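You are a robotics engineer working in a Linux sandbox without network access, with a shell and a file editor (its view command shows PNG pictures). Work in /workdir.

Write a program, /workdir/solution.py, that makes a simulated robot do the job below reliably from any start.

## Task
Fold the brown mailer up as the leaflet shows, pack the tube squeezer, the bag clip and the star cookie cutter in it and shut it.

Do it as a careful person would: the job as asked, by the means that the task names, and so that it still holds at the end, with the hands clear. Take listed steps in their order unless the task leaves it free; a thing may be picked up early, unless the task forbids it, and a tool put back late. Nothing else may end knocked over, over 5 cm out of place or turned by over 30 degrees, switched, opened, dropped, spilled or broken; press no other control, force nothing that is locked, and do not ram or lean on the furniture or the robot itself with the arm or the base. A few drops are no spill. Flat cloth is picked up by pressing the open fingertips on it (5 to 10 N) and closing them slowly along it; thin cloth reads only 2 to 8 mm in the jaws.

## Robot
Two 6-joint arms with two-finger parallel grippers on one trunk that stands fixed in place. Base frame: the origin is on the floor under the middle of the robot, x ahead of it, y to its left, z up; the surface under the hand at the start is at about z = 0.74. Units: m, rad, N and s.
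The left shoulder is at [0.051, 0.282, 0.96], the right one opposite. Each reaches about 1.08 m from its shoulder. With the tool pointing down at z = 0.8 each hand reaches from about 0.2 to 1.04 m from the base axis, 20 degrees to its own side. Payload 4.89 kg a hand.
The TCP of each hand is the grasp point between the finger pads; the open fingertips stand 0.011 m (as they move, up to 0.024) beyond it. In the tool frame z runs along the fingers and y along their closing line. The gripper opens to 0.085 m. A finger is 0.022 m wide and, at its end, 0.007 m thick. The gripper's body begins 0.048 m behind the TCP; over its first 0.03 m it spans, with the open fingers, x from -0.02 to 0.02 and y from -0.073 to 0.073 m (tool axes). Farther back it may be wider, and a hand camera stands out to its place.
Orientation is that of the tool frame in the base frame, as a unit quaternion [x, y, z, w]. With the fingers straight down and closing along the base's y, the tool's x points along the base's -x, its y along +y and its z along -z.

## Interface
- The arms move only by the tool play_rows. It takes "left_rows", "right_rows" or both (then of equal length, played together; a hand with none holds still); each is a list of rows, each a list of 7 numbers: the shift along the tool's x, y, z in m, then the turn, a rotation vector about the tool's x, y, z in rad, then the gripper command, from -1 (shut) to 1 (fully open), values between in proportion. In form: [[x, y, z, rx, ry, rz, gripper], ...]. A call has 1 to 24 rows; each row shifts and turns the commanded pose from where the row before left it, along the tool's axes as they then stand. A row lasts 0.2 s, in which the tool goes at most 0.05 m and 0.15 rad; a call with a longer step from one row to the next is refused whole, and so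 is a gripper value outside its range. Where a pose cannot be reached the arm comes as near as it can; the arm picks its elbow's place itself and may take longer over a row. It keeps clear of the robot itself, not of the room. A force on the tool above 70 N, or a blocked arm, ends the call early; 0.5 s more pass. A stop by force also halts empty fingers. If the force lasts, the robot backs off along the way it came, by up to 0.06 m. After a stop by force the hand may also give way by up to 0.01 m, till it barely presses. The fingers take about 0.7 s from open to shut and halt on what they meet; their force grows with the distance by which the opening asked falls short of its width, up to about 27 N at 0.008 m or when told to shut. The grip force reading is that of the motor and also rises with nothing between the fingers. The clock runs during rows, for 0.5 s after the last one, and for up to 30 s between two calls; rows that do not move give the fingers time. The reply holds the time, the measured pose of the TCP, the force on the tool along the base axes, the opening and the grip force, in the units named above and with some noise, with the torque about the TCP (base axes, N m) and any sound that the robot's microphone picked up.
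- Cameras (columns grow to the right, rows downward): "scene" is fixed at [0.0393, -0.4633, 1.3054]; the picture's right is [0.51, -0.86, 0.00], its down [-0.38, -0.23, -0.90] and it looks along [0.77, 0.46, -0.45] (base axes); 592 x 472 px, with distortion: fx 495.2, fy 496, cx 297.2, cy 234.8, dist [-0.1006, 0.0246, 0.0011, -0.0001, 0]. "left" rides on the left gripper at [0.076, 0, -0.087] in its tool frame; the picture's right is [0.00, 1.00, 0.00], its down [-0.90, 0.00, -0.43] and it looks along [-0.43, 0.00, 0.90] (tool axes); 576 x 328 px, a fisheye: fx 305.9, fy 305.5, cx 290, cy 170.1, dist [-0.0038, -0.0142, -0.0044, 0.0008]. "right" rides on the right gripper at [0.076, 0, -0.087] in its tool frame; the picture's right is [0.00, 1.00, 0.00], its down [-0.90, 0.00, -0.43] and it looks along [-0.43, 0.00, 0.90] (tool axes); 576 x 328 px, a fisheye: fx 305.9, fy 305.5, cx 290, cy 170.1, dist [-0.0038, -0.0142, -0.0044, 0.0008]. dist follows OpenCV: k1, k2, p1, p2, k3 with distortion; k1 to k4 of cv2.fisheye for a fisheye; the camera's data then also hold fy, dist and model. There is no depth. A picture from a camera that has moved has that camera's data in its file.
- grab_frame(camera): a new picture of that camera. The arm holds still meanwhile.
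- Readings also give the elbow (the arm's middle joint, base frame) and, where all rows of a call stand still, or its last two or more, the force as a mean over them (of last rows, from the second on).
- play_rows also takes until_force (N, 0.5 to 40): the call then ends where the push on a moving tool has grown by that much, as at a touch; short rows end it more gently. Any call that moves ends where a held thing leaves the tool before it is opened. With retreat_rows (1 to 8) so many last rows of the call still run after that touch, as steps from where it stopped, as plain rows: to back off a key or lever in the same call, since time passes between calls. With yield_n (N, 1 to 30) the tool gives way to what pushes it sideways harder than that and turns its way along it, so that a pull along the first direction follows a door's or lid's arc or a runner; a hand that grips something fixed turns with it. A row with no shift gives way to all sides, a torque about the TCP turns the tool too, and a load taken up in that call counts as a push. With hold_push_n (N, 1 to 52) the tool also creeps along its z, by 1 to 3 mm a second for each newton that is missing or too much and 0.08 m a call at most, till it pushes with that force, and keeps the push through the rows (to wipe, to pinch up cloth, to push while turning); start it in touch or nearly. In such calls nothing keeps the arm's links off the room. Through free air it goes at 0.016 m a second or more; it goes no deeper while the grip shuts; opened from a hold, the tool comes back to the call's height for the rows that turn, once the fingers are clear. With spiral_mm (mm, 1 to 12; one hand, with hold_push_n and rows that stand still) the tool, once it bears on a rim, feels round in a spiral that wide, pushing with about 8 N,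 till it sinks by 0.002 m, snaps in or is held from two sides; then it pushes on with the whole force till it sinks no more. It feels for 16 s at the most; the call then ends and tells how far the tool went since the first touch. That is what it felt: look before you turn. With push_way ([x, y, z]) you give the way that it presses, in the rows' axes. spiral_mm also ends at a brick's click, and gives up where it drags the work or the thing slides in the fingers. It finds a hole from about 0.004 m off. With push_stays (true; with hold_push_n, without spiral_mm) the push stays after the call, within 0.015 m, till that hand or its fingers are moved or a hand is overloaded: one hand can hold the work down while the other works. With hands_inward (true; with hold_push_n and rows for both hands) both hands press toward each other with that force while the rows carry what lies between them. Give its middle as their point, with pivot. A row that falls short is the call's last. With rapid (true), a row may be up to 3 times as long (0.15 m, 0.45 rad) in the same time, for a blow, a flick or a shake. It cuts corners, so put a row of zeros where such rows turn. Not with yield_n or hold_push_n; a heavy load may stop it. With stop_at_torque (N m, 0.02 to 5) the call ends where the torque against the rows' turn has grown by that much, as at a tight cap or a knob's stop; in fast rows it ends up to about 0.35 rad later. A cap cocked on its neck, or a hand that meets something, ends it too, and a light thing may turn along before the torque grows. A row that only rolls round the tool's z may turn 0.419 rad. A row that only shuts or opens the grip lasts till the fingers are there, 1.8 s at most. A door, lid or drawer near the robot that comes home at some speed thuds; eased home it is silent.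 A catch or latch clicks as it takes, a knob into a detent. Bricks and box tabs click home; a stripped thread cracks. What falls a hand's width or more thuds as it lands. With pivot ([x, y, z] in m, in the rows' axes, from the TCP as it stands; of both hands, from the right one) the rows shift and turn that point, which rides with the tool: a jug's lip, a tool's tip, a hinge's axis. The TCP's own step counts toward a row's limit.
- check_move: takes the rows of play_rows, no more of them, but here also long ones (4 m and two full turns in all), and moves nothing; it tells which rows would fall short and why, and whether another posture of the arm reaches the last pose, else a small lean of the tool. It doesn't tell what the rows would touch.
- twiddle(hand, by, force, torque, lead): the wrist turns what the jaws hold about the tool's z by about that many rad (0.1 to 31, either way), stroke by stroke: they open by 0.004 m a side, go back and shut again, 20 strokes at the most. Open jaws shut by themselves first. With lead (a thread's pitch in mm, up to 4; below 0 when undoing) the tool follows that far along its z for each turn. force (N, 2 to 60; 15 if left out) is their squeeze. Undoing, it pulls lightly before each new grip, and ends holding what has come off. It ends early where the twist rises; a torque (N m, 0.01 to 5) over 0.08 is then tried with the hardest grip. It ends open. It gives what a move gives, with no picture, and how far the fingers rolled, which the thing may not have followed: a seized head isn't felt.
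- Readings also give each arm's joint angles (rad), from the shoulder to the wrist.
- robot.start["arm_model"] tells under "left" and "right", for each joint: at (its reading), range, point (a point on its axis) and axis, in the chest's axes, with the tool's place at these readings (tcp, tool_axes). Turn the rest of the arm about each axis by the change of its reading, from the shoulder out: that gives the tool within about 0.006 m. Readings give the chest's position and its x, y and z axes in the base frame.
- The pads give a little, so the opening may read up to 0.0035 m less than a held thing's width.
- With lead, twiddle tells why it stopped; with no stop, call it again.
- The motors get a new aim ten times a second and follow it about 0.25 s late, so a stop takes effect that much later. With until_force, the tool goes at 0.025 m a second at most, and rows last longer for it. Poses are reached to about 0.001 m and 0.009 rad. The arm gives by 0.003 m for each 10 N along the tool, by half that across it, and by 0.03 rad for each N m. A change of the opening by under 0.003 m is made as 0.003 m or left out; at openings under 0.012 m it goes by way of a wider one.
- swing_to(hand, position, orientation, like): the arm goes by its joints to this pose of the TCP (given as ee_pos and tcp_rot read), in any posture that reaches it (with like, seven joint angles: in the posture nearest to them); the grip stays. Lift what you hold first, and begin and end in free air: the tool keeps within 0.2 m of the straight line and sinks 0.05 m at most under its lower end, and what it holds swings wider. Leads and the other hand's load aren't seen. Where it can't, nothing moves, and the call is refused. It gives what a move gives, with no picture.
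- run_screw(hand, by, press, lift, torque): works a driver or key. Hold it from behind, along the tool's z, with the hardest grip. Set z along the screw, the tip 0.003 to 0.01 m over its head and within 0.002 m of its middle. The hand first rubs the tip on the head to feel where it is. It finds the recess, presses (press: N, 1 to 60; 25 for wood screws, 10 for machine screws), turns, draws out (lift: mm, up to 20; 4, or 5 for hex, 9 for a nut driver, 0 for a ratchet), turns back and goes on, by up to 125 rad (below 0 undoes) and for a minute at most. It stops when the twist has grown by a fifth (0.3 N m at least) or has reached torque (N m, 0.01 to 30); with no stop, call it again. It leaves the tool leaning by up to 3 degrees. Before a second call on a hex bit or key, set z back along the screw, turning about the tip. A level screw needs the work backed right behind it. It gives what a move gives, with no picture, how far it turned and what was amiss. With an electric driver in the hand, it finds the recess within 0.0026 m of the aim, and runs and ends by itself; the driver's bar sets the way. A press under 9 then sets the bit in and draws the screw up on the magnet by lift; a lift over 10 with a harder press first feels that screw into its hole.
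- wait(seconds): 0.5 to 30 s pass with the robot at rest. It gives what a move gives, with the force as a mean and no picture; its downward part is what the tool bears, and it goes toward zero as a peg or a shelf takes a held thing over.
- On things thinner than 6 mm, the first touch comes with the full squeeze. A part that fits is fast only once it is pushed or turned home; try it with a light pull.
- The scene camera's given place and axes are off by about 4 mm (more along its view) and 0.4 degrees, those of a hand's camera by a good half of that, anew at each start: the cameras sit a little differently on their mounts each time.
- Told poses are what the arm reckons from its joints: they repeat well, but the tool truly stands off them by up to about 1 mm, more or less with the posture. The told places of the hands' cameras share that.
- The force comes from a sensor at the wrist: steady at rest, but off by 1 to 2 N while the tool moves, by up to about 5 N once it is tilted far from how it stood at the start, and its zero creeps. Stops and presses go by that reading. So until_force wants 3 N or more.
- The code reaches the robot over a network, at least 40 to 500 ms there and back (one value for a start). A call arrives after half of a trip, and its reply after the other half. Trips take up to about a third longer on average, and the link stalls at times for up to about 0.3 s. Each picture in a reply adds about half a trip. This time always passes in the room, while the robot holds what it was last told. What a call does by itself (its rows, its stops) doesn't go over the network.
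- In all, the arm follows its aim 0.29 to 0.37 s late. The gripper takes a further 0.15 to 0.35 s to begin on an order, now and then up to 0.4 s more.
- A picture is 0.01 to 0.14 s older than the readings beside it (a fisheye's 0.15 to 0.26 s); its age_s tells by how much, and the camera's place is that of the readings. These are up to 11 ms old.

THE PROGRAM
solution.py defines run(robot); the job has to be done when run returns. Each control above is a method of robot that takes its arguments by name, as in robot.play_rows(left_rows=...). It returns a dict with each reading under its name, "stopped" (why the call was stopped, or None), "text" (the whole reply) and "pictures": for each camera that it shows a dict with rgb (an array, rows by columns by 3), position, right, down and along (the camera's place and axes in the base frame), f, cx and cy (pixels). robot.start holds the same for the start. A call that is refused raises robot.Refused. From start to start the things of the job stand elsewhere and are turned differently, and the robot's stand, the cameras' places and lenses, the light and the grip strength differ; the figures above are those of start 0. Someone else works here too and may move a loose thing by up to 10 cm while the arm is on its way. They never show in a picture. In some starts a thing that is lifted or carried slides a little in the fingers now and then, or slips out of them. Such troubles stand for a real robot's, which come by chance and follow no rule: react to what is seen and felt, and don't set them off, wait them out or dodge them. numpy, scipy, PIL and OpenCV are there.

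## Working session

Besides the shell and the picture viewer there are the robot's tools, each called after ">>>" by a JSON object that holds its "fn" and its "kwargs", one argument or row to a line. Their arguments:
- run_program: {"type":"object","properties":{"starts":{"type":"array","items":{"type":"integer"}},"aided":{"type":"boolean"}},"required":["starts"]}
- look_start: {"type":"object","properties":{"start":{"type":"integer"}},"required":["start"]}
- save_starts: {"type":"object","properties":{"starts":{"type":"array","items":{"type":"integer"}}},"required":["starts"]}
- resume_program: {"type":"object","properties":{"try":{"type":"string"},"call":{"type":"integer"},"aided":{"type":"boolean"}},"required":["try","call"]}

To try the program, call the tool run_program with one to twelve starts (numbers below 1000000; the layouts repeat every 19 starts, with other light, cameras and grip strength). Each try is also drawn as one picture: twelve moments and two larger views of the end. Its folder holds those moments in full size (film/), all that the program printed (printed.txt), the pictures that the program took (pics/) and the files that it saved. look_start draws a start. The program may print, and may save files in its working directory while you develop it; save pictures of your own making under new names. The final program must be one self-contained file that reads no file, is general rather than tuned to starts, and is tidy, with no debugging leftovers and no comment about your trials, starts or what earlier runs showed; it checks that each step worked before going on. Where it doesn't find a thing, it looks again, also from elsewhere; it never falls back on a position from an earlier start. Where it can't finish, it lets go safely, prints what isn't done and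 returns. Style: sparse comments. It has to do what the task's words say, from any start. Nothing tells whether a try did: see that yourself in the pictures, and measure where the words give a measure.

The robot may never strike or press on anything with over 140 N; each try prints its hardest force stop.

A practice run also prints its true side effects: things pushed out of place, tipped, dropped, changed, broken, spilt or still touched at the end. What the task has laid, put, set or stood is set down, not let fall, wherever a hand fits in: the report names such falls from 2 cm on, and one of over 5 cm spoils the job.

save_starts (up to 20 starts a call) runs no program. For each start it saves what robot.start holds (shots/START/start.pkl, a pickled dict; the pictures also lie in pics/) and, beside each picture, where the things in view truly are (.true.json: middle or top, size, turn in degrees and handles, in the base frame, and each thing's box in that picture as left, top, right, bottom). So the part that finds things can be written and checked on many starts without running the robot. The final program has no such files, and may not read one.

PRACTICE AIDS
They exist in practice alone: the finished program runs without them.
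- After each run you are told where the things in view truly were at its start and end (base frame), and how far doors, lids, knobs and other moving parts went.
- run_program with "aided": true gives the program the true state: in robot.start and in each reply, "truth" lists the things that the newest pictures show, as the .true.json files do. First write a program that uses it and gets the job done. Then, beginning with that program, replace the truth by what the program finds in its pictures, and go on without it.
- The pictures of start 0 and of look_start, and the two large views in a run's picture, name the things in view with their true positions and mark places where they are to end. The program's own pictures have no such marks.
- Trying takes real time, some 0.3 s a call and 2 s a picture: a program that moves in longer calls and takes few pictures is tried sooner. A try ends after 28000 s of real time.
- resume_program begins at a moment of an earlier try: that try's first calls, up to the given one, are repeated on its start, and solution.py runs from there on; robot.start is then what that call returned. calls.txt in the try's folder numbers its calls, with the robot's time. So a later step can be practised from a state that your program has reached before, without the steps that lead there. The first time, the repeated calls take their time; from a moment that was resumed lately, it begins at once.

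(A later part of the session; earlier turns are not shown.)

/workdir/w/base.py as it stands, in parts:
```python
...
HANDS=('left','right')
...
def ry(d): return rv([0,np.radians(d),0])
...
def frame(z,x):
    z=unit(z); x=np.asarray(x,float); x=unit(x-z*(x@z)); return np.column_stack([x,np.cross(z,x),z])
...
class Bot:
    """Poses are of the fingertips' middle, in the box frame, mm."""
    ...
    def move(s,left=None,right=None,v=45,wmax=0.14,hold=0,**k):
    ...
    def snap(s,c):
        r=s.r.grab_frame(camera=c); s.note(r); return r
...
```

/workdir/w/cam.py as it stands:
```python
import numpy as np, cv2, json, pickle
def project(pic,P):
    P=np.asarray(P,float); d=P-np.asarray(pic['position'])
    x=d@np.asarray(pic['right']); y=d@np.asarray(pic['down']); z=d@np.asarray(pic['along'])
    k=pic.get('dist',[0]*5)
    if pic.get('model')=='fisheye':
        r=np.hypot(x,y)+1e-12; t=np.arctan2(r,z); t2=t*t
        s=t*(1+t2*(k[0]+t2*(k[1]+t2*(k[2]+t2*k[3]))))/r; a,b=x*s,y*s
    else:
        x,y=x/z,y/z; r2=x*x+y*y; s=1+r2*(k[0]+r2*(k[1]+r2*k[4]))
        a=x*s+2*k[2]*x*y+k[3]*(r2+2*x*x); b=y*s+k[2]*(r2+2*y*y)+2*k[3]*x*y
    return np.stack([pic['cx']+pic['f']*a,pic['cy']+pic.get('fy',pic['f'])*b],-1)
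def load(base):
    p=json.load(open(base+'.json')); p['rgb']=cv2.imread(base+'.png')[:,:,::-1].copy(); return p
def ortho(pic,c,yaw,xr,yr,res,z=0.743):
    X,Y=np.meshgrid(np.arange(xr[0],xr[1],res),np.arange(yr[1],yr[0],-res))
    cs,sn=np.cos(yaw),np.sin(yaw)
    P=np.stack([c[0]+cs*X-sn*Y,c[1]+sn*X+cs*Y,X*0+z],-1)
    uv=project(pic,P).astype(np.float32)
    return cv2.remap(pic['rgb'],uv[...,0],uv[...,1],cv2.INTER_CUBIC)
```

View /workdir/w/a.png

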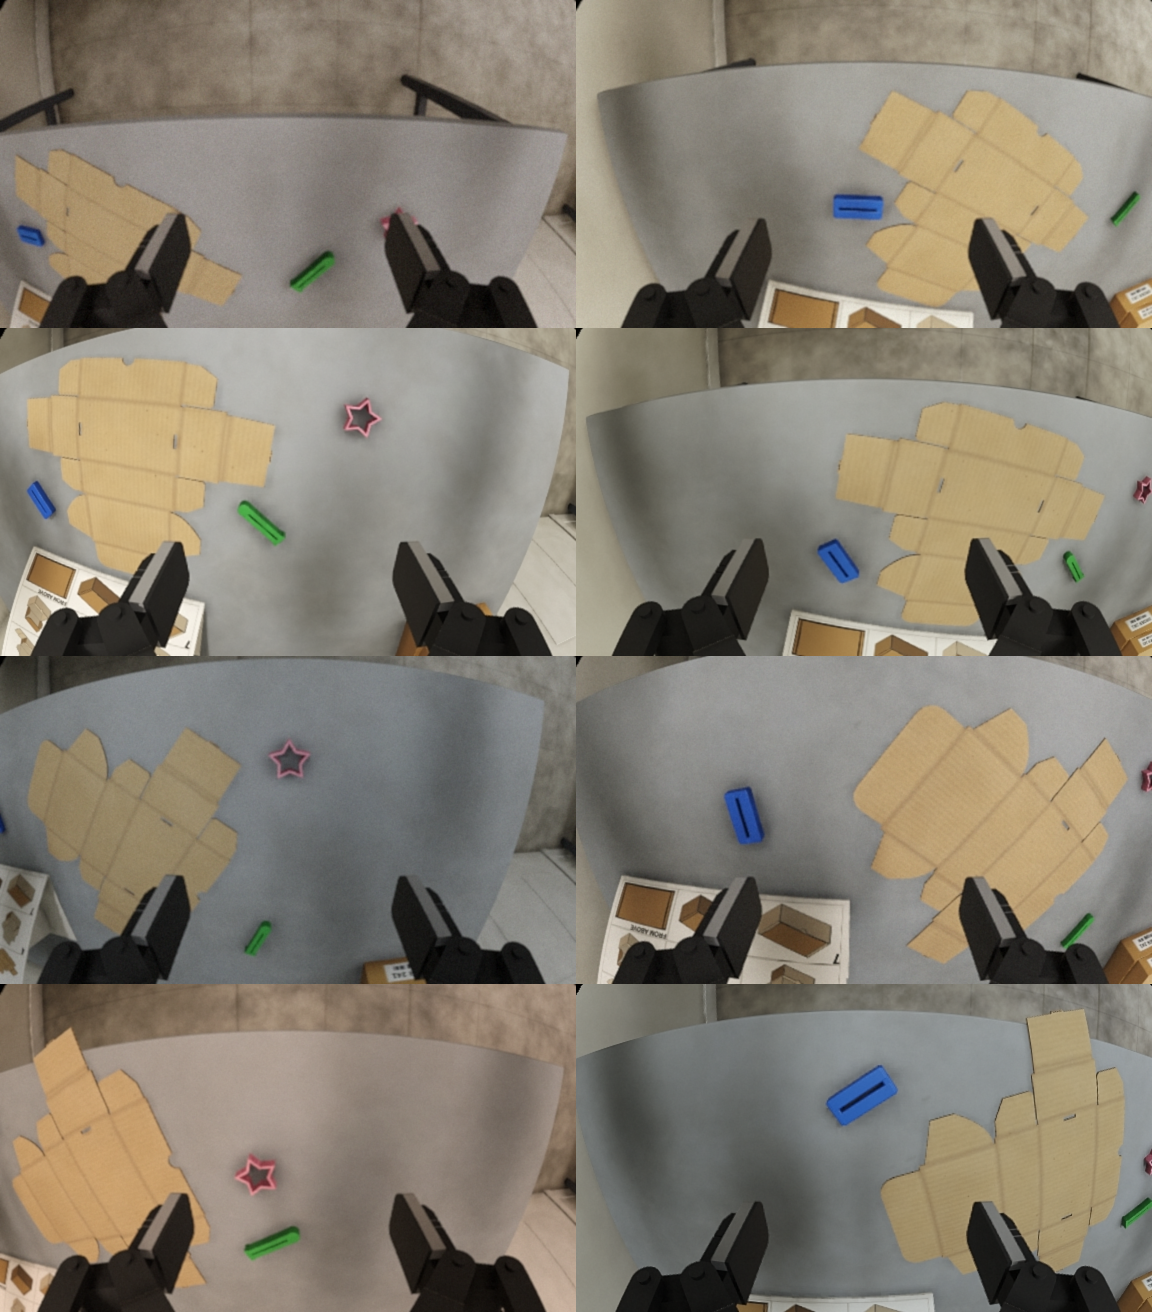

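```bash
cd /workdir; cat w/base.py > solution.py; cat >> solution.py <<'E'
def run(robot):
    b=Bot(robot); b.o=np.array([0,0,.74]); V=frame([0,0,-1],[-1,0,0]); out=[]
    for x,y,t in((500,260,18),(620,200,0)):
        R=ry(t)@V
        b.move(left=([x,y,430],R,85),right=([x,-y,430],R,85),hold=2)
        for h in HANDS:
            r=b.snap(h); out.append(r['pictures'][h])
    pickle.dump(dict(pics=out,T=b.T),open('survey.pkl','wb'))
E
```

```text
(no output)
```

>>> {"fn": "run_program", "kwargs": {
  "starts": [0,1,2,3,4,5,6,7,8,9],
  "aided": true
}}

```text
start 0: the program ran to its end; ended at 5 s after 6 calls; force stops 0; side effects: none; picture: runs/015_start0/film.png
truly, at the start (base frame, m): brown mailer middle [0.743, -0.037, 0.741], turned -118.0 degrees; tube squeezer middle [0.766, -0.257, 0.748], turned -93.0 degrees; brown mailer inside top [0.746, -0.039, 0.743], turned -118.0 degrees; bag clip middle [0.793, 0.292, 0.748], turned -39.0 degrees; star cookie cutter middle [0.709, 0.412, 0.748], turned -161.0 degrees; brown mailer right inner wall middle [0.651, -0.207, 0.741], turned to -0.0 degrees (shut 90.0, open 0.0); brown mailer right wall top middle [0.667, -0.177, 0.741], turned to -0.0 degrees (shut 90.0, open 0.0); brown mailer right outer wall middle [0.683, -0.147, 0.741], turned to -0.0 degrees (shut 90.0, open 0.0); brown mailer right front ear middle [0.618, -0.097, 0.741], turned to -0.0 degrees (shut 90.0, open 0.0); brown mailer left front ear middle [0.724, 0.101, 0.741], turned to -0.0 degrees (shut 90.0, open 0.0); brown mailer right back ear middle [0.761, -0.174, 0.741], turned to 0.0 degrees (shut 90.0, open 0.0); brown mailer front wall middle [0.67, 0.003, 0.741], turned to 0.0 degrees (shut 90.0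, open 0.0); brown mailer right lid wing middle [0.837, -0.207, 0.741], turned to 0.0 degrees (shut 90.0, open 0.0); brown mailer left wall top middle [0.819, 0.104, 0.741], turned to -0.0 degrees (shut 90.0, open 0.0); brown mailer left inner wall middle [0.835, 0.134, 0.741], turned to -0.0 degrees (shut 90.0, open 0.0); brown mailer left outer wall middle [0.802, 0.073, 0.741], turned to -0.0 degrees (shut 90.0, open 0.0)
truly, at the end (base frame, m): brown mailer middle [0.743, -0.037, 0.741], turned -118.0 degrees; tube squeezer middle [0.766, -0.257, 0.748], turned -93.0 degrees; brown mailer inside top [0.746, -0.039, 0.743], turned -118.0 degrees; bag clip middle [0.793, 0.292, 0.748], turned -39.0 degrees; star cookie cutter middle [0.709, 0.412, 0.748], turned -161.0 degrees; brown mailer right inner wall middle [0.651, -0.207, 0.741], turned to -0.0 degrees (shut 90.0, open 0.0); brown mailer right wall top middle [0.667, -0.177, 0.741], turned to -0.0 degrees (shut 90.0, open 0.0); brown mailer right outer wall middle [0.683, -0.147, 0.741], turned to -0.0 degrees (shut 90.0, open 0.0)
truly, parts that move: brown mailer right inner wall turns from 90 (shut) to 0 (open) degrees: -0 at the start, -0 to -0 on the way, -0 at the end; brown mailer right wall top turns from 90 (shut) to 0 (open) degrees: -0 at the start, -0 to -0 on the way, -0 at the end; brown mailer right outer wall turns from 90 (shut) to 0 (open) degrees: -0 at the start, -0 to -0 on the way, -0 at the end; brown mailer right front ear turns from 90 (shut) to 0 (open) degrees: -0 at the start, -0 to -0 on the way, -0 at the end; brown mailer left front ear turns from 90 (shut) to 0 (open) degrees: -0 at the start, -0 to -0 on the way, -0 at the end; brown mailer right back ear turns from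 90 (shut) to 0 (open) degrees: 0 at the start, 0 to 0 on the way, 0 at the end; brown mailer front wall turns from 90 (shut) to 0 (open) degrees: 0 at the start, 0 to 0 on the way, 0 at the end; brown mailer right lid wing turns from 90 (shut) to 0 (open) degrees: 0 at the start, 0 to 0 on the way, 0 at the end

start 1: the program ran to its end; ended at 5 s after 6 calls; force stops 0; side effects: none; picture: runs/015_start1/film.png
truly, at the start (base frame, m): brown mailer middle [0.62, -0.101, 0.741], turned 35.0 degrees; tube squeezer middle [0.498, -0.389, 0.748], turned -64.0 degrees; brown mailer inside top [0.617, -0.098, 0.743], turned 35.0 degrees; bag clip middle [0.554, 0.353, 0.748], turned 174.0 degrees; star cookie cutter middle [0.583, 0.205, 0.748], turned -36.0 degrees; brown mailer left front ear middle [0.574, -0.232, 0.741], turned to -0.0 degrees (shut 90.0, open 0.0); brown mailer front wall middle [0.667, -0.169, 0.741], turned to 0.0 degrees (shut 90.0, open 0.0); brown mailer left outer wall middle [0.517, -0.173, 0.741], turned to -0.0 degrees (shut 90.0, open 0.0); brown mailer left wall top middle [0.489, -0.193, 0.741], turned to -0.0 degrees (shut 90.0, open 0.0); brown mailer left inner wall middle [0.461, -0.212, 0.741], turned to -0.0 degrees (shut 90.0, open 0.0); brown mailer right front ear middle [0.759, -0.103, 0.741], turned to -0.0 degrees (shut 90.0, open 0.0); brown mailer left back ear middle [0.481, -0.099, 0.741], turned to 0.0 degrees (shut 90.0, open 0.0); brown mailer back wall middle [0.572, -0.033, 0.741], turned to -0.0 degrees (shut 90.0, open 0.0); brown mailer right outer wall middle [0.722, -0.029, 0.741], turned to -0.0 degrees (shut 90.0, open 0.0); brown mailer tuck flap middle [0.481, 0.097, 0.741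], turned to -0.0 degrees (shut 90.0, open 0.0); brown mailer right wall top middle [0.751, -0.009, 0.741], turned to -0.0 degrees (shut 90.0, open 0.0)
truly, at the end (base frame, m): brown mailer middle [0.62, -0.101, 0.741], turned 35.0 degrees; tube squeezer middle [0.498, -0.389, 0.748], turned -64.0 degrees; brown mailer inside top [0.617, -0.098, 0.743], turned 35.0 degrees; bag clip middle [0.554, 0.353, 0.748], turned 174.0 degrees; star cookie cutter middle [0.583, 0.205, 0.748], turned -36.0 degrees; brown mailer left front ear middle [0.574, -0.232, 0.741], turned to -0.0 degrees (shut 90.0, open 0.0); brown mailer front wall middle [0.667, -0.169, 0.741], turned to 0.0 degrees (shut 90.0, open 0.0)
truly, parts that move: brown mailer left front ear turns from 90 (shut) to 0 (open) degrees: -0 at the start, -0 to -0 on the way, -0 at the end; brown mailer front wall turns from 90 (shut) to 0 (open) degrees: 0 at the start, 0 to 0 on the way, 0 at the end; brown mailer left outer wall turns from 90 (shut) to 0 (open) degrees: -0 at the start, -0 to -0 on the way, -0 at the end; brown mailer left wall top turns from 90 (shut) to 0 (open) degrees: -0 at the start, -0 to -0 on the way, -0 at the end; brown mailer left inner wall turns from 90 (shut) to 0 (open) degrees: -0 at the start, -0 to -0 on the way, -0 at the end; brown mailer right front ear turns from 90 (shut) to 0 (open) degrees: -0 at the start, -0 to -0 on the way, -0 at the end; brown mailer left back ear turns from 90 (shut) to 0 (open) degrees: 0 at the start, 0 to 0 on the way, 0 at the end; brown mailer back wall turns from 90 (shut) to 0 (open) degrees: -0 at the start, -0 to -0 on the way, -0 at the end

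start 2: the program ran to its end; ended at 5 s after 6 calls; force stops 0; side effects: none; picture: runs/015_start2/film.png
truly, at the start (base frame, m): brown mailer middle [0.468, 0.055, 0.741], turned -83.0 degrees; tube squeezer middle [0.561, -0.269, 0.748], turned -170.0 degrees; brown mailer inside top [0.472, 0.055, 0.743], turned -83.0 degrees; bag clip middle [0.688, 0.27, 0.748], turned -71.0 degrees; star cookie cutter middle [0.464, 0.381, 0.748], turned -159.0 degrees; brown mailer right back ear middle [0.562, -0.047, 0.741], turned to 0.0 degrees (shut 90.0, open 0.0); brown mailer right wall top middle [0.487, -0.104, 0.741], turned to -0.0 degrees (shut 90.0, open 0.0); brown mailer right inner wall middle [0.491, -0.138, 0.741], turned to -0.0 degrees (shut 90.0, open 0.0); brown mailer right outer wall middle [0.483, -0.07, 0.741], turned to -0.0 degrees (shut 90.0, open 0.0); brown mailer right lid wing middle [0.644, -0.03, 0.741], turned to 0.0 degrees (shut 90.0, open 0.0); stock carton middle [0.965, 0.55, 0.85], turned -94.0 degrees; brown mailer right front ear middle [0.401, -0.067, 0.741], turned to -0.0 degrees (shut 90.0, open 0.0); brown mailer back wall middle [0.55, 0.065, 0.741], turned to -0.0 degrees (shut 90.0, open 0.0); brown mailer lid middle [0.631, 0.075, 0.741], turned to -0.0 degrees (shut 90.0, open 0.0); brown mailer front wall middle [0.386, 0.044, 0.741], turned to 0.0 degrees (shut 90.0, open 0.0); stock carton middle [0.965, 0.56, 0.78], turned -87.0 degrees
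truly, at the end (base frame, m): brown mailer middle [0.468, 0.055, 0.741], turned -83.0 degrees; tube squeezer middle [0.561, -0.269, 0.748], turned -170.0 degrees; brown mailer inside top [0.472, 0.055, 0.743], turned -83.0 degrees; bag clip middle [0.688, 0.27, 0.748], turned -71.0 degrees; star cookie cutter middle [0.464, 0.381, 0.748], turned -159.0 degrees; brown mailer left lid wing middle [0.618, 0.179, 0.741], turned to 0.0 degrees (shut 90.0, open 0.0); leaflet middle [0.885, -0.195, 0.873], turned -95.0 degrees; brown mailer left back ear middle [0.535, 0.176, 0.741], turned to 0.0 degrees (shut 90.0, open 0.0)
truly, parts that move: brown mailer right back ear turns from 90 (shut) to 0 (open) degrees: 0 at the start, 0 to 0 on the way, 0 at the end; brown mailer right wall top turns from 90 (shut) to 0 (open) degrees: -0 at the start, -0 to -0 on the way, -0 at the end; brown mailer right inner wall turns from 90 (shut) to 0 (open) degrees: -0 at the start, -0 to -0 on the way, -0 at the end; brown mailer right outer wall turns from 90 (shut) to 0 (open) degrees: -0 at the start, -0 to -0 on the way, -0 at the end; brown mailer right lid wing turns from 90 (shut) to 0 (open) degrees: 0 at the start, 0 to 0 on the way, 0 at the end; brown mailer right front ear turns from 90 (shut) to 0 (open) degrees: -0 at the start, -0 to -0 on the way, -0 at the end; brown mailer back wall turns from 90 (shut) to 0 (open) degrees: -0 at the start, -0 to -0 on the way, -0 at the end; brown mailer lid turns from 90 (shut) to 0 (open) degrees: -0 at the start, -0 to -0 on the way, -0 at the end

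start 3: the program ran to its end; ended at 7 s after 6 calls; force stops 0; side effects: none; picture: runs/015_start3/film.png
truly, at the start (base frame, m): brown mailer middle [0.754, 0.107, 0.741], turned -109.0 degrees; tube squeezer middle [0.659, -0.201, 0.748], turned 51.0 degrees; brown mailer inside top [0.757, 0.106, 0.743], turned -109.0 degrees; bag clip middle [0.699, 0.361, 0.748], turned 95.0 degrees; star cookie cutter middle [0.581, 0.178, 0.748], turned 116.0 degrees; brown mailer right inner wall middle [0.69, -0.076, 0.741], turned to -0.0 degrees (shut 90.0, open 0.0); brown mailer right wall top middle [0.701, -0.044, 0.741], turned to -0.0 degrees (shut 90.0, open 0.0); brown mailer right outer wall middle [0.713, -0.011, 0.741], turned to -0.0 degrees (shut 90.0, open 0.0); brown mailer right front ear middle [0.64, 0.028, 0.741], turned to -0.0 degrees (shut 90.0, open 0.0); brown mailer left front ear middle [0.714, 0.24, 0.741], turned to -0.0 degrees (shut 90.0, open 0.0); brown mailer left inner wall middle [0.817, 0.29, 0.741], turned to -0.0 degrees (shut 90.0, open 0.0); brown mailer right back ear middle [0.794, -0.026, 0.741], turned to 0.0 degrees (shut 90.0, open 0.0); brown mailer left wall top middle [0.806, 0.258, 0.741], turned to -0.0 degrees (shut 90.0, open 0.0); brown mailer left outer wall middle [0.795, 0.225, 0.741], turned to -0.0 degrees (shut 90.0, open 0.0); brown mailer front wall middle [0.676, 0.134, 0.741], turned to 0.0 degrees (shut 90.0, open 0.0); brown mailer right lid wing middle [0.874, -0.046, 0.741], turned to 0.0 degrees (shut 90.0, open 0.0)
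truly, at the end (base frame, m): brown mailer middle [0.754, 0.107, 0.741], turned -109.0 degrees; tube squeezer middle [0.659, -0.201, 0.748], turned 51.0 degrees; brown mailer inside top [0.757, 0.106, 0.743], turned -109.0 degrees; bag clip middle [0.699, 0.361, 0.748], turned 95.0 degrees; star cookie cutter middle [0.581, 0.178, 0.748], turned 116.0 degrees; brown mailer front wall middle [0.676, 0.134, 0.741], turned to 0.0 degrees (shut 90.0, open 0.0)
truly, parts that move: brown mailer right inner wall turns from 90 (shut) to 0 (open) degrees: -0 at the start, -0 to -0 on the way, -0 at the end; brown mailer right wall top turns from 90 (shut) to 0 (open) degrees: -0 at the start, -0 to -0 on the way, -0 at the end; brown mailer right outer wall turns from 90 (shut) to 0 (open) degrees: -0 at the start, -0 to -0 on the way, -0 at the end; brown mailer right front ear turns from 90 (shut) to 0 (open) degrees: -0 at the start, -0 to -0 on the way, -0 at the end; brown mailer left front ear turns from 90 (shut) to 0 (open) degrees: -0 at the start, -0 to -0 on the way, -0 at the end; brown mailer left inner wall turns from 90 (shut) to 0 (open) degrees: -0 at the start, -0 to -0 on the way, -0 at the end; brown mailer right back ear turns from 90 (shut) to 0 (open) degrees: 0 at the start, 0 to 0 on the way, 0 at the end; brown mailer left wall top turns from 90 (shut) to 0 (open) degrees: -0 at the start, -0 to -0 on the way, -0 at the end
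NOTE ['head pan, tilt: [0.03, 0.853]']
NOTE ['head pan, tilt: [0.03, 0.853]']

start 4: the program ran to its end; ended at 5 s after 6 calls; force stops 0; side effects: none; picture: runs/015_start4/film.png
truly, at the start (base frame, m): brown mailer middle [0.616, -0.037, 0.741], turned -101.0 degrees; tube squeezer middle [0.724, -0.266, 0.748], turned 28.0 degrees; brown mailer inside top [0.62, -0.038, 0.743], turned -101.0 degrees; bag clip middle [0.76, 0.167, 0.748], turned 44.0 degrees; star cookie cutter middle [0.602, 0.307, 0.748], turned 109.0 degrees; brown mailer right inner wall middle [0.58, -0.228, 0.741], turned to -0.0 degrees (shut 90.0, open 0.0); brown mailer right wall top middle [0.586, -0.194, 0.741], turned to -0.0 degrees (shut 90.0, open 0.0); brown mailer right front ear middle [0.515, -0.133, 0.741], turned to -0.0 degrees (shut 90.0, open 0.0); brown mailer right outer wall middle [0.593, -0.16, 0.741], turned to -0.0 degrees (shut 90.0, open 0.0); brown mailer left inner wall middle [0.653, 0.153, 0.741], turned to -0.0 degrees (shut 90.0, open 0.0); brown mailer right back ear middle [0.675, -0.163, 0.741], turned to 0.0 degrees (shut 90.0, open 0.0); brown mailer left wall top middle [0.647, 0.119, 0.741], turned to -0.0 degrees (shut 90.0, open 0.0); brown mailer left front ear middle [0.558, 0.088, 0.741], turned to -0.0 degrees (shut 90.0, open 0.0); brown mailer left outer wall middle [0.64, 0.085, 0.741], turned to -0.0 degrees (shut 90.0, open 0.0); brown mailer front wall middle [0.535, -0.022, 0.741], turned to 0.0 degrees (shut 90.0, open 0.0); brown mailer left back ear middle [0.718, 0.058, 0.741], turned to 0.0 degrees (shut 90.0, open 0.0)
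truly, at the end (base frame, m): brown mailer middle [0.616, -0.037, 0.741], turned -101.0 degrees; tube squeezer middle [0.724, -0.266, 0.748], turned 28.0 degrees; brown mailer inside top [0.62, -0.038, 0.743], turned -101.0 degrees; bag clip middle [0.76, 0.167, 0.748], turned 44.0 degrees; star cookie cutter middle [0.602, 0.307, 0.748], turned 109.0 degrees; brown mailer right wall top middle [0.586, -0.194, 0.741], turned to -0.0 degrees (shut 90.0, open 0.0); brown mailer right outer wall middle [0.593, -0.16, 0.741], turned to -0.0 degrees (shut 90.0, open 0.0); brown mailer right inner wall middle [0.58, -0.228, 0.741], turned to -0.0 degrees (shut 90.0, open 0.0); brown mailer left inner wall middle [0.653, 0.153, 0.741], turned to -0.0 degrees (shut 90.0, open 0.0); brown mailer right back ear middle [0.675, -0.163, 0.741], turned to 0.0 degrees (shut 90.0, open 0.0); brown mailer left wall top middle [0.647, 0.119, 0.741], turned to -0.0 degrees (shut 90.0, open 0.0)
truly, parts that move: brown mailer right inner wall turns from 90 (shut) to 0 (open) degrees: -0 at the start, -0 to -0 on the way, -0 at the end; brown mailer right wall top turns from 90 (shut) to 0 (open) degrees: -0 at the start, -0 to -0 on the way, -0 at the end; brown mailer right front ear turns from 90 (shut) to 0 (open) degrees: -0 at the start, -0 to -0 on the way, -0 at the end; brown mailer right outer wall turns from 90 (shut) to 0 (open) degrees: -0 at the start, -0 to -0 on the way, -0 at the end; brown mailer left inner wall turns from 90 (shut) to 0 (open) degrees: -0 at the start, -0 to -0 on the way, -0 at the end; brown mailer right back ear turns from 90 (shut) to 0 (open) degrees: 0 at the start, 0 to 0 on the way, 0 at the end; brown mailer left wall top turns from 90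 (shut) to 0 (open) degrees: -0 at the start, -0 to -0 on the way, -0 at the end; brown mailer left front ear turns from 90 (shut) to 0 (open) degrees: -0 at the start, -0 to -0 on the way, -0 at the end

start 5: the program ran to its end; ended at 8 s after 6 calls; force stops 0; side effects: none; picture: runs/015_start5/film.png
truly, at the start (base frame, m): brown mailer middle [0.494, 0.082, 0.741], turned -110.0 degrees; tube squeezer middle [0.51, -0.353, 0.748], turned -133.0 degrees; brown mailer inside top [0.498, 0.081, 0.743], turned -110.0 degrees; bag clip middle [0.578, 0.367, 0.748], turned -178.0 degrees; star cookie cutter middle [0.771, 0.164, 0.748], turned 139.0 degrees; brown mailer left inner wall middle [0.561, 0.264, 0.741], turned to -0.0 degrees (shut 90.0, open 0.0); brown mailer left wall top middle [0.55, 0.232, 0.741], turned to -0.0 degrees (shut 90.0, open 0.0); brown mailer left outer wall middle [0.538, 0.2, 0.741], turned to -0.0 degrees (shut 90.0, open 0.0); brown mailer left back ear middle [0.61, 0.16, 0.741], turned to 0.0 degrees (shut 90.0, open 0.0); brown mailer right lid wing middle [0.612, -0.073, 0.741], turned to 0.0 degrees (shut 90.0, open 0.0); brown mailer left front ear middle [0.457, 0.216, 0.741], turned to -0.0 degrees (shut 90.0, open 0.0); leaflet middle [0.811, -0.285, 0.873], turned -100.0 degrees; brown mailer right back ear middle [0.532, -0.051, 0.741], turned to 0.0 degrees (shut 90.0, open 0.0); brown mailer left lid wing middle [0.685, 0.124, 0.741], turned to 0.0 degrees (shut 90.0, open 0.0); brown mailer lid middle [0.649, 0.026, 0.741], turned to -0.0 degrees (shut 90.0, open 0.0); brown mailer tuck flap middle [0.722, -0.001, 0.741], turned to -0.0 degrees (shut 90.0, open 0.0)
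truly, at the end (base frame, m): brown mailer middle [0.494, 0.082, 0.741], turned -110.0 degrees; tube squeezer middle [0.51, -0.353, 0.748], turned -133.0 degrees; brown mailer inside top [0.498, 0.081, 0.743], turned -110.0 degrees; bag clip middle [0.578, 0.367, 0.748], turned -178.0 degrees; star cookie cutter middle [0.771, 0.164, 0.748], turned 139.0 degrees; leaflet middle [0.811, -0.285, 0.873], turned -100.0 degrees; brown mailer left back ear middle [0.61, 0.16, 0.741], turned to 0.0 degrees (shut 90.0, open 0.0); brown mailer left wall top middle [0.55, 0.232, 0.741], turned to -0.0 degrees (shut 90.0, open 0.0); brown mailer left outer wall middle [0.538, 0.2, 0.741], turned to -0.0 degrees (shut 90.0, open 0.0); brown mailer left inner wall middle [0.561, 0.264, 0.741], turned to -0.0 degrees (shut 90.0, open 0.0)
truly, parts that move: brown mailer left inner wall turns from 90 (shut) to 0 (open) degrees: -0 at the start, -0 to -0 on the way, -0 at the end; brown mailer left wall top turns from 90 (shut) to 0 (open) degrees: -0 at the start, -0 to -0 on the way, -0 at the end; brown mailer left outer wall turns from 90 (shut) to 0 (open) degrees: -0 at the start, -0 to -0 on the way, -0 at the end; brown mailer left back ear turns from 90 (shut) to 0 (open) degrees: 0 at the start, 0 to 0 on the way, 0 at the end; brown mailer right lid wing turns from 90 (shut) to 0 (open) degrees: 0 at the start, 0 to 0 on the way, 0 at the end; brown mailer left front ear turns from 90 (shut) to 0 (open) degrees: -0 at the start, -0 to -0 on the way, -0 at the end; brown mailer right back ear turns from 90 (shut) to 0 (open) degrees: 0 at the start, 0 to 0 on the way, 0 at the end; brown mailer left lid wing turns from 90 (shut) to 0 (open) degrees: 0 at the start, 0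 to 0 on the way, 0 at the end

start 6: the program ran to its end; ended at 6 s after 6 calls; force stops 0; side effects: none; picture: runs/015_start6/film.png
truly, at the start (base frame, m): brown mailer middle [0.696, 0.016, 0.741], turned -83.0 degrees; tube squeezer middle [0.569, -0.184, 0.748], turned 91.0 degrees; brown mailer inside top [0.7, 0.017, 0.743], turned -83.0 degrees; bag clip middle [0.828, 0.282, 0.748], turned 165.0 degrees; star cookie cutter middle [0.693, 0.47, 0.748], turned -11.0 degrees; brown mailer right front ear middle [0.629, -0.105, 0.741], turned to -0.0 degrees (shut 90.0, open 0.0); brown mailer left inner wall middle [0.671, 0.209, 0.741], turned to -0.0 degrees (shut 90.0, open 0.0); brown mailer front wall middle [0.614, 0.006, 0.741], turned to 0.0 degrees (shut 90.0, open 0.0); brown mailer right outer wall middle [0.711, -0.108, 0.741], turned to -0.0 degrees (shut 90.0, open 0.0); brown mailer right wall top middle [0.716, -0.142, 0.741], turned to -0.0 degrees (shut 90.0, open 0.0); brown mailer left wall top middle [0.676, 0.175, 0.741], turned to -0.0 degrees (shut 90.0, open 0.0); brown mailer right inner wall middle [0.72, -0.176, 0.741], turned to -0.0 degrees (shut 90.0, open 0.0); brown mailer left front ear middle [0.601, 0.118, 0.741], turned to -0.0 degrees (shut 90.0, open 0.0); brown mailer left outer wall middle [0.68, 0.14, 0.741], turned to -0.0 degrees (shut 90.0, open 0.0); brown mailer right back ear middle [0.791, -0.085, 0.741], turned to 0.0 degrees (shut 90.0, open 0.0); brown mailer left back ear middle [0.763, 0.138, 0.741], turned to 0.0 degrees (shut 90.0, open 0.0)
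truly, at the end (base frame, m): brown mailer middle [0.696, 0.016, 0.741], turned -83.0 degrees; tube squeezer middle [0.569, -0.184, 0.748], turned 91.0 degrees; brown mailer inside top [0.7, 0.017, 0.743], turned -83.0 degrees; bag clip middle [0.828, 0.282, 0.748], turned 165.0 degrees; star cookie cutter middle [0.693, 0.47, 0.748], turned -11.0 degrees; brown mailer left inner wall middle [0.671, 0.209, 0.741], turned to -0.0 degrees (shut 90.0, open 0.0); brown mailer left wall top middle [0.676, 0.175, 0.741], turned to -0.0 degrees (shut 90.0, open 0.0); brown mailer left front ear middle [0.601, 0.118, 0.741], turned to -0.0 degrees (shut 90.0, open 0.0); brown mailer left outer wall middle [0.68, 0.14, 0.741], turned to -0.0 degrees (shut 90.0, open 0.0); brown mailer right front ear middle [0.629, -0.105, 0.741], turned to -0.0 degrees (shut 90.0, open 0.0)
truly, parts that move: brown mailer right front ear turns from 90 (shut) to 0 (open) degrees: -0 at the start, -0 to -0 on the way, -0 at the end; brown mailer left inner wall turns from 90 (shut) to 0 (open) degrees: -0 at the start, -0 to -0 on the way, -0 at the end; brown mailer front wall turns from 90 (shut) to 0 (open) degrees: 0 at the start, 0 to 0 on the way, 0 at the end; brown mailer right outer wall turns from 90 (shut) to 0 (open) degrees: -0 at the start, -0 to -0 on the way, -0 at the end; brown mailer right wall top turns from 90 (shut) to 0 (open) degrees: -0 at the start, -0 to -0 on the way, -0 at the end; brown mailer left wall top turns from 90 (shut) to 0 (open) degrees: -0 at the start, -0 to -0 on the way, -0 at the end; brown mailer right inner wall turns from 90 (shut) to 0 (open) degrees: -0 at the start, -0 to -0 on the way, -0 at the end; brown mailer left front ear turns from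 90 (shut) to 0 (open) degrees: -0 at the start, -0 to -0 on the way, -0 at the end

start 7: the program ran to its end; ended at 6 s after 6 calls; force stops 0; side effects: none; picture: runs/015_start7/film.png
truly, at the start (base frame, m): brown mailer middle [0.629, 0.033, 0.741], turned 118.0 degrees; tube squeezer middle [0.529, -0.361, 0.748], turned -150.0 degrees; brown mailer inside top [0.625, 0.031, 0.743], turned 118.0 degrees; bag clip middle [0.487, 0.233, 0.748], turned -147.0 degrees; star cookie cutter middle [0.487, 0.339, 0.748], turned 162.0 degrees; brown mailer left lid wing middle [0.533, -0.137, 0.741], turned to 0.0 degrees (shut 90.0, open 0.0); brown mailer left back ear middle [0.609, -0.104, 0.741], turned to 0.0 degrees (shut 90.0, open 0.0); brown mailer lid middle [0.483, -0.044, 0.741], turned to -0.0 degrees (shut 90.0, open 0.0); brown mailer right front ear middle [0.648, 0.171, 0.741], turned to -0.0 degrees (shut 90.0, open 0.0); brown mailer tuck flap middle [0.415, -0.08, 0.741], turned to -0.0 degrees (shut 90.0, open 0.0); brown mailer back wall middle [0.555, -0.006, 0.741], turned to -0.0 degrees (shut 90.0, open 0.0); brown mailer right inner wall middle [0.538, 0.204, 0.741], turned to -0.0 degrees (shut 90.0, open 0.0); stock carton middle [0.965, 0.5, 0.85], turned -94.0 degrees; brown mailer left outer wall middle [0.687, -0.077, 0.741], turned to -0.0 degrees (shut 90.0, open 0.0); brown mailer left wall top middle [0.704, -0.108, 0.741], turned to -0.0 degrees (shut 90.0, open 0.0); brown mailer right wall top middle [0.554, 0.174, 0.741], turned to -0.0 degrees (shut 90.0, open 0.0)
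truly, at the end (base frame, m): brown mailer middle [0.629, 0.033, 0.741], turned 118.0 degrees; tube squeezer middle [0.529, -0.361, 0.748], turned -150.0 degrees; brown mailer inside top [0.625, 0.031, 0.743], turned 118.0 degrees; bag clip middle [0.487, 0.233, 0.748], turned -147.0 degrees; star cookie cutter middle [0.487, 0.339, 0.748], turned 162.0 degrees; brown mailer right front ear middle [0.648, 0.171, 0.741], turned to -0.0 degrees (shut 90.0, open 0.0); brown mailer right wall top middle [0.554, 0.174, 0.741], turned to -0.0 degrees (shut 90.0, open 0.0); brown mailer right outer wall middle [0.57, 0.144, 0.741], turned to -0.0 degrees (shut 90.0, open 0.0); brown mailer right inner wall middle [0.538, 0.204, 0.741], turned to -0.0 degrees (shut 90.0, open 0.0); brown mailer left back ear middle [0.609, -0.104, 0.741], turned to 0.0 degrees (shut 90.0, open 0.0)
truly, parts that move: brown mailer left lid wing turns from 90 (shut) to 0 (open) degrees: 0 at the start, 0 to 0 on the way, 0 at the end; brown mailer left back ear turns from 90 (shut) to 0 (open) degrees: 0 at the start, 0 to 0 on the way, 0 at the end; brown mailer lid turns from 90 (shut) to 0 (open) degrees: -0 at the start, -0 to -0 on the way, -0 at the end; brown mailer right front ear turns from 90 (shut) to 0 (open) degrees: -0 at the start, -0 to -0 on the way, -0 at the end; brown mailer tuck flap turns from 90 (shut) to 0 (open) degrees: -0 at the start, -0 to -0 on the way, -0 at the end; brown mailer back wall turns from 90 (shut) to 0 (open) degrees: -0 at the start, -0 to -0 on the way, -0 at the end; brown mailer right inner wall turns from 90 (shut) to 0 (open) degrees: -0 at the start, -0 to -0 on the way, -0 at the end; brown mailer left outer wall turns from 90 (shut) to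 0 (open) degrees: -0 at the start, -0 to -0 on the way, -0 at the end

start 8: the program ran to its end; ended at 5 s after 6 calls; force stops 0; side effects: none; picture: runs/015_start8/film.png
truly, at the start (base frame, m): brown mailer middle [0.548, -0.023, 0.741], turned -93.0 degrees; tube squeezer middle [0.465, -0.336, 0.748], turned -26.0 degrees; brown mailer inside top [0.552, -0.024, 0.743], turned -93.0 degrees; bag clip middle [0.684, 0.178, 0.748], turned -75.0 degrees; star cookie cutter middle [0.411, 0.117, 0.748], turned 159.0 degrees; brown mailer left inner wall middle [0.56, 0.17, 0.741], turned to -0.0 degrees (shut 90.0, open 0.0); brown mailer left wall top middle [0.557, 0.136, 0.741], turned to -0.0 degrees (shut 90.0, open 0.0); brown mailer left outer wall middle [0.555, 0.101, 0.741], turned to -0.0 degrees (shut 90.0, open 0.0); brown mailer right inner wall middle [0.536, -0.217, 0.741], turned to -0.0 degrees (shut 90.0, open 0.0); brown mailer left front ear middle [0.473, 0.094, 0.741], turned to -0.0 degrees (shut 90.0, open 0.0); brown mailer right wall top middle [0.538, -0.183, 0.741], turned to -0.0 degrees (shut 90.0, open 0.0); brown mailer right back ear middle [0.622, -0.141, 0.741], turned to 0.0 degrees (shut 90.0, open 0.0); brown mailer right outer wall middle [0.54, -0.148, 0.741], turned to -0.0 degrees (shut 90.0, open 0.0); brown mailer left back ear middle [0.636, 0.084, 0.741], turned to 0.0 degrees (shut 90.0, open 0.0); brown mailer right lid wing middle [0.705, -0.138, 0.741], turned to 0.0 degrees (shut 90.0, open 0.0); brown mailer right front ear middle [0.46, -0.131, 0.741], turned to -0.0 degrees (shut 90.0, open 0.0)
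truly, at the end (base frame, m): brown mailer middle [0.548, -0.023, 0.741], turned -93.0 degrees; tube squeezer middle [0.465, -0.336, 0.748], turned -26.0 degrees; brown mailer inside top [0.552, -0.024, 0.743], turned -93.0 degrees; bag clip middle [0.684, 0.178, 0.748], turned -75.0 degrees; star cookie cutter middle [0.411, 0.117, 0.748], turned 159.0 degrees; brown mailer right back ear middle [0.622, -0.141, 0.741], turned to 0.0 degrees (shut 90.0, open 0.0); brown mailer left inner wall middle [0.56, 0.17, 0.741], turned to -0.0 degrees (shut 90.0, open 0.0); brown mailer right wall top middle [0.538, -0.183, 0.741], turned to -0.0 degrees (shut 90.0, open 0.0); brown mailer right inner wall middle [0.536, -0.217, 0.741], turned to -0.0 degrees (shut 90.0, open 0.0); brown mailer left wall top middle [0.557, 0.136, 0.741], turned to -0.0 degrees (shut 90.0, open 0.0); brown mailer right outer wall middle [0.54, -0.148, 0.741], turned to -0.0 degrees (shut 90.0, open 0.0)
truly, parts that move: brown mailer left inner wall turns from 90 (shut) to 0 (open) degrees: -0 at the start, -0 to -0 on the way, -0 at the end; brown mailer left wall top turns from 90 (shut) to 0 (open) degrees: -0 at the start, -0 to -0 on the way, -0 at the end; brown mailer left outer wall turns from 90 (shut) to 0 (open) degrees: -0 at the start, -0 to -0 on the way, -0 at the end; brown mailer right inner wall turns from 90 (shut) to 0 (open) degrees: -0 at the start, -0 to -0 on the way, -0 at the end; brown mailer left front ear turns from 90 (shut) to 0 (open) degrees: -0 at the start, -0 to -0 on the way, -0 at the end; brown mailer right wall top turns from 90 (shut) to 0 (open) degrees: -0 at the start, -0 to -0 on the way, -0 at the end; brown mailer right back ear turns from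 90 (shut) to 0 (open) degrees: 0 at the start, 0 to 0 on the way, 0 at the end; brown mailer right outer wall turns from 90 (shut) to 0 (open) degrees: -0 at the start, -0 to -0 on the way, -0 at the end

start 9: the program ran to its end; ended at 5 s after 6 calls; force stops 0; side effects: none; picture: runs/015_start9/film.png
truly, at the start (base frame, m): brown mailer middle [0.701, 0.119, 0.741], turned 143.0 degrees; tube squeezer middle [0.616, -0.274, 0.748], turned 8.0 degrees; brown mailer inside top [0.699, 0.116, 0.743], turned 143.0 degrees; bag clip middle [0.861, 0.299, 0.748], turned -26.0 degrees; star cookie cutter middle [0.541, 0.358, 0.748], turned -160.0 degrees; brown mailer tuck flap middle [0.554, -0.073, 0.741], turned to -0.0 degrees (shut 90.0, open 0.0); brown mailer lid middle [0.601, -0.012, 0.741], turned to -0.0 degrees (shut 90.0, open 0.0); brown mailer left lid wing middle [0.685, -0.075, 0.741], turned to 0.0 degrees (shut 90.0, open 0.0); brown mailer right lid wing middle [0.518, 0.052, 0.741], turned to 0.0 degrees (shut 90.0, open 0.0); brown mailer back wall middle [0.651, 0.053, 0.741], turned to -0.0 degrees (shut 90.0, open 0.0); brown mailer right inner wall middle [0.547, 0.237, 0.741], turned to -0.0 degrees (shut 90.0, open 0.0); brown mailer left back ear middle [0.741, -0.014, 0.741], turned to 0.0 degrees (shut 90.0, open 0.0); brown mailer right wall top middle [0.574, 0.216, 0.741], turned to -0.0 degrees (shut 90.0, open 0.0); brown mailer right front ear middle [0.661, 0.252, 0.741], turned to -0.0 degrees (shut 90.0, open 0.0); brown mailer right outer wall middle [0.601, 0.195, 0.741], turned to -0.0 degrees (shut 90.0, open 0.0); brown mailer right back ear middle [0.562, 0.123, 0.741], turned to 0.0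 degrees (shut 90.0, open 0.0)
truly, at the end (base frame, m): brown mailer middle [0.701, 0.119, 0.741], turned 143.0 degrees; tube squeezer middle [0.616, -0.274, 0.748], turned 8.0 degrees; brown mailer inside top [0.699, 0.116, 0.743], turned 143.0 degrees; bag clip middle [0.861, 0.299, 0.748], turned -26.0 degrees; star cookie cutter middle [0.541, 0.358, 0.748], turned -160.0 degrees; brown mailer right outer wall middle [0.601, 0.195, 0.741], turned to -0.0 degrees (shut 90.0, open 0.0); brown mailer right wall top middle [0.574, 0.216, 0.741], turned to -0.0 degrees (shut 90.0, open 0.0); leaflet middle [0.836, -0.357, 0.873], turned -93.0 degrees; brown mailer right front ear middle [0.661, 0.252, 0.741], turned to -0.0 degrees (shut 90.0, open 0.0); brown mailer right inner wall middle [0.547, 0.237, 0.741], turned to -0.0 degrees (shut 90.0, open 0.0); brown mailer right back ear middle [0.562, 0.123, 0.741], turned to 0.0 degrees (shut 90.0, open 0.0)
truly, parts that move: brown mailer tuck flap turns from 90 (shut) to 0 (open) degrees: -0 at the start, -0 to -0 on the way, -0 at the end; brown mailer lid turns from 90 (shut) to 0 (open) degrees: -0 at the start, -0 to -0 on the way, -0 at the end; brown mailer left lid wing turns from 90 (shut) to 0 (open) degrees: 0 at the start, 0 to 0 on the way, 0 at the end; brown mailer right lid wing turns from 90 (shut) to 0 (open) degrees: 0 at the start, 0 to 0 on the way, 0 at the end; brown mailer back wall turns from 90 (shut) to 0 (open) degrees: -0 at the start, -0 to -0 on the way, -0 at the end; brown mailer right inner wall turns from 90 (shut) to 0 (open) degrees: -0 at the start, -0 to -0 on the way, -0 at the end; brown mailer left back ear turns from 90 (shut) to 0 (open) degrees: 0 at the start,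 0 to 0 on the way, 0 at the end; brown mailer right wall top turns from 90 (shut) to 0 (open) degrees: -0 at the start, -0 to -0 on the way, -0 at the end
```

```bash
ls /workdir/runs
```

```text
002_start0
003_start4
004_start4
005_start4
006_start4
007_start4
008_start4
009_start4
010_start4
011_start4
012_start4
013_start4
014_start4
015_start0
015_start1
015_start2
015_start3
015_start4
015_start5
015_start6
015_start7
015_start8
015_start9
```

```bash
cd /workdir; ls runs/015_start0; cat > w/mos.py <<'E'
import sys,pickle,numpy as np,cv2
sys.path.insert(0,'w')
from cam import project
def mosaic(pics,res=0.004):
    x,y=np.meshgrid(np.arange(1.25,0.2,-res),np.arange(0.8,-0.8,-res),indexing='ij')
    P=np.stack([x,y,x*0+.742],-1); best=np.full(x.shape,1e9); out=np.zeros(x.shape+(3,),np.uint8)
    for p in pics:
        uv=project(p,P).astype(np.float32); u,v=uv[...,0],uv[...,1]
        ok=(u>5)&(u<570)&(v>2)&(v<325)&~((v>205)&(((u>40)&(u<200))|((u>380)&(u<545))))
        d=np.linalg.norm(P-np.array(p['position']),axis=-1)+1e9*~ok
        im=cv2.remap(p['rgb'],u,v,cv2.INTER_LINEAR); m=d<best; out[m]=im[m]; best[m]=d[m]
    return out
if __name__=='__main__':
    ims=[]
    for n in range(9):
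        d=pickle.load(open(f'runs/015_start{n}/survey.pkl','rb'))
        im=mosaic(d['pics'])[:,:,::-1].copy()
        for x in np.arange(.3,1.25,.1): cv2.line(im,(0,int((1.25-x)/.004)),(8,int((1.25-x)/.004)),(0,0,255))
        cv2.putText(im,str(n),(15,20),0,.7,(0,0,255),2); ims.append(im)
    cv2.imwrite('w/a.png',np.vstack([np.hstack(ims[i:i+3]) for i in(0,3,6)]))
E
python3 w/mos.py
```

```text
calls.txt
film
film.png
pics
printed.txt
solution.py
survey.pkl
```

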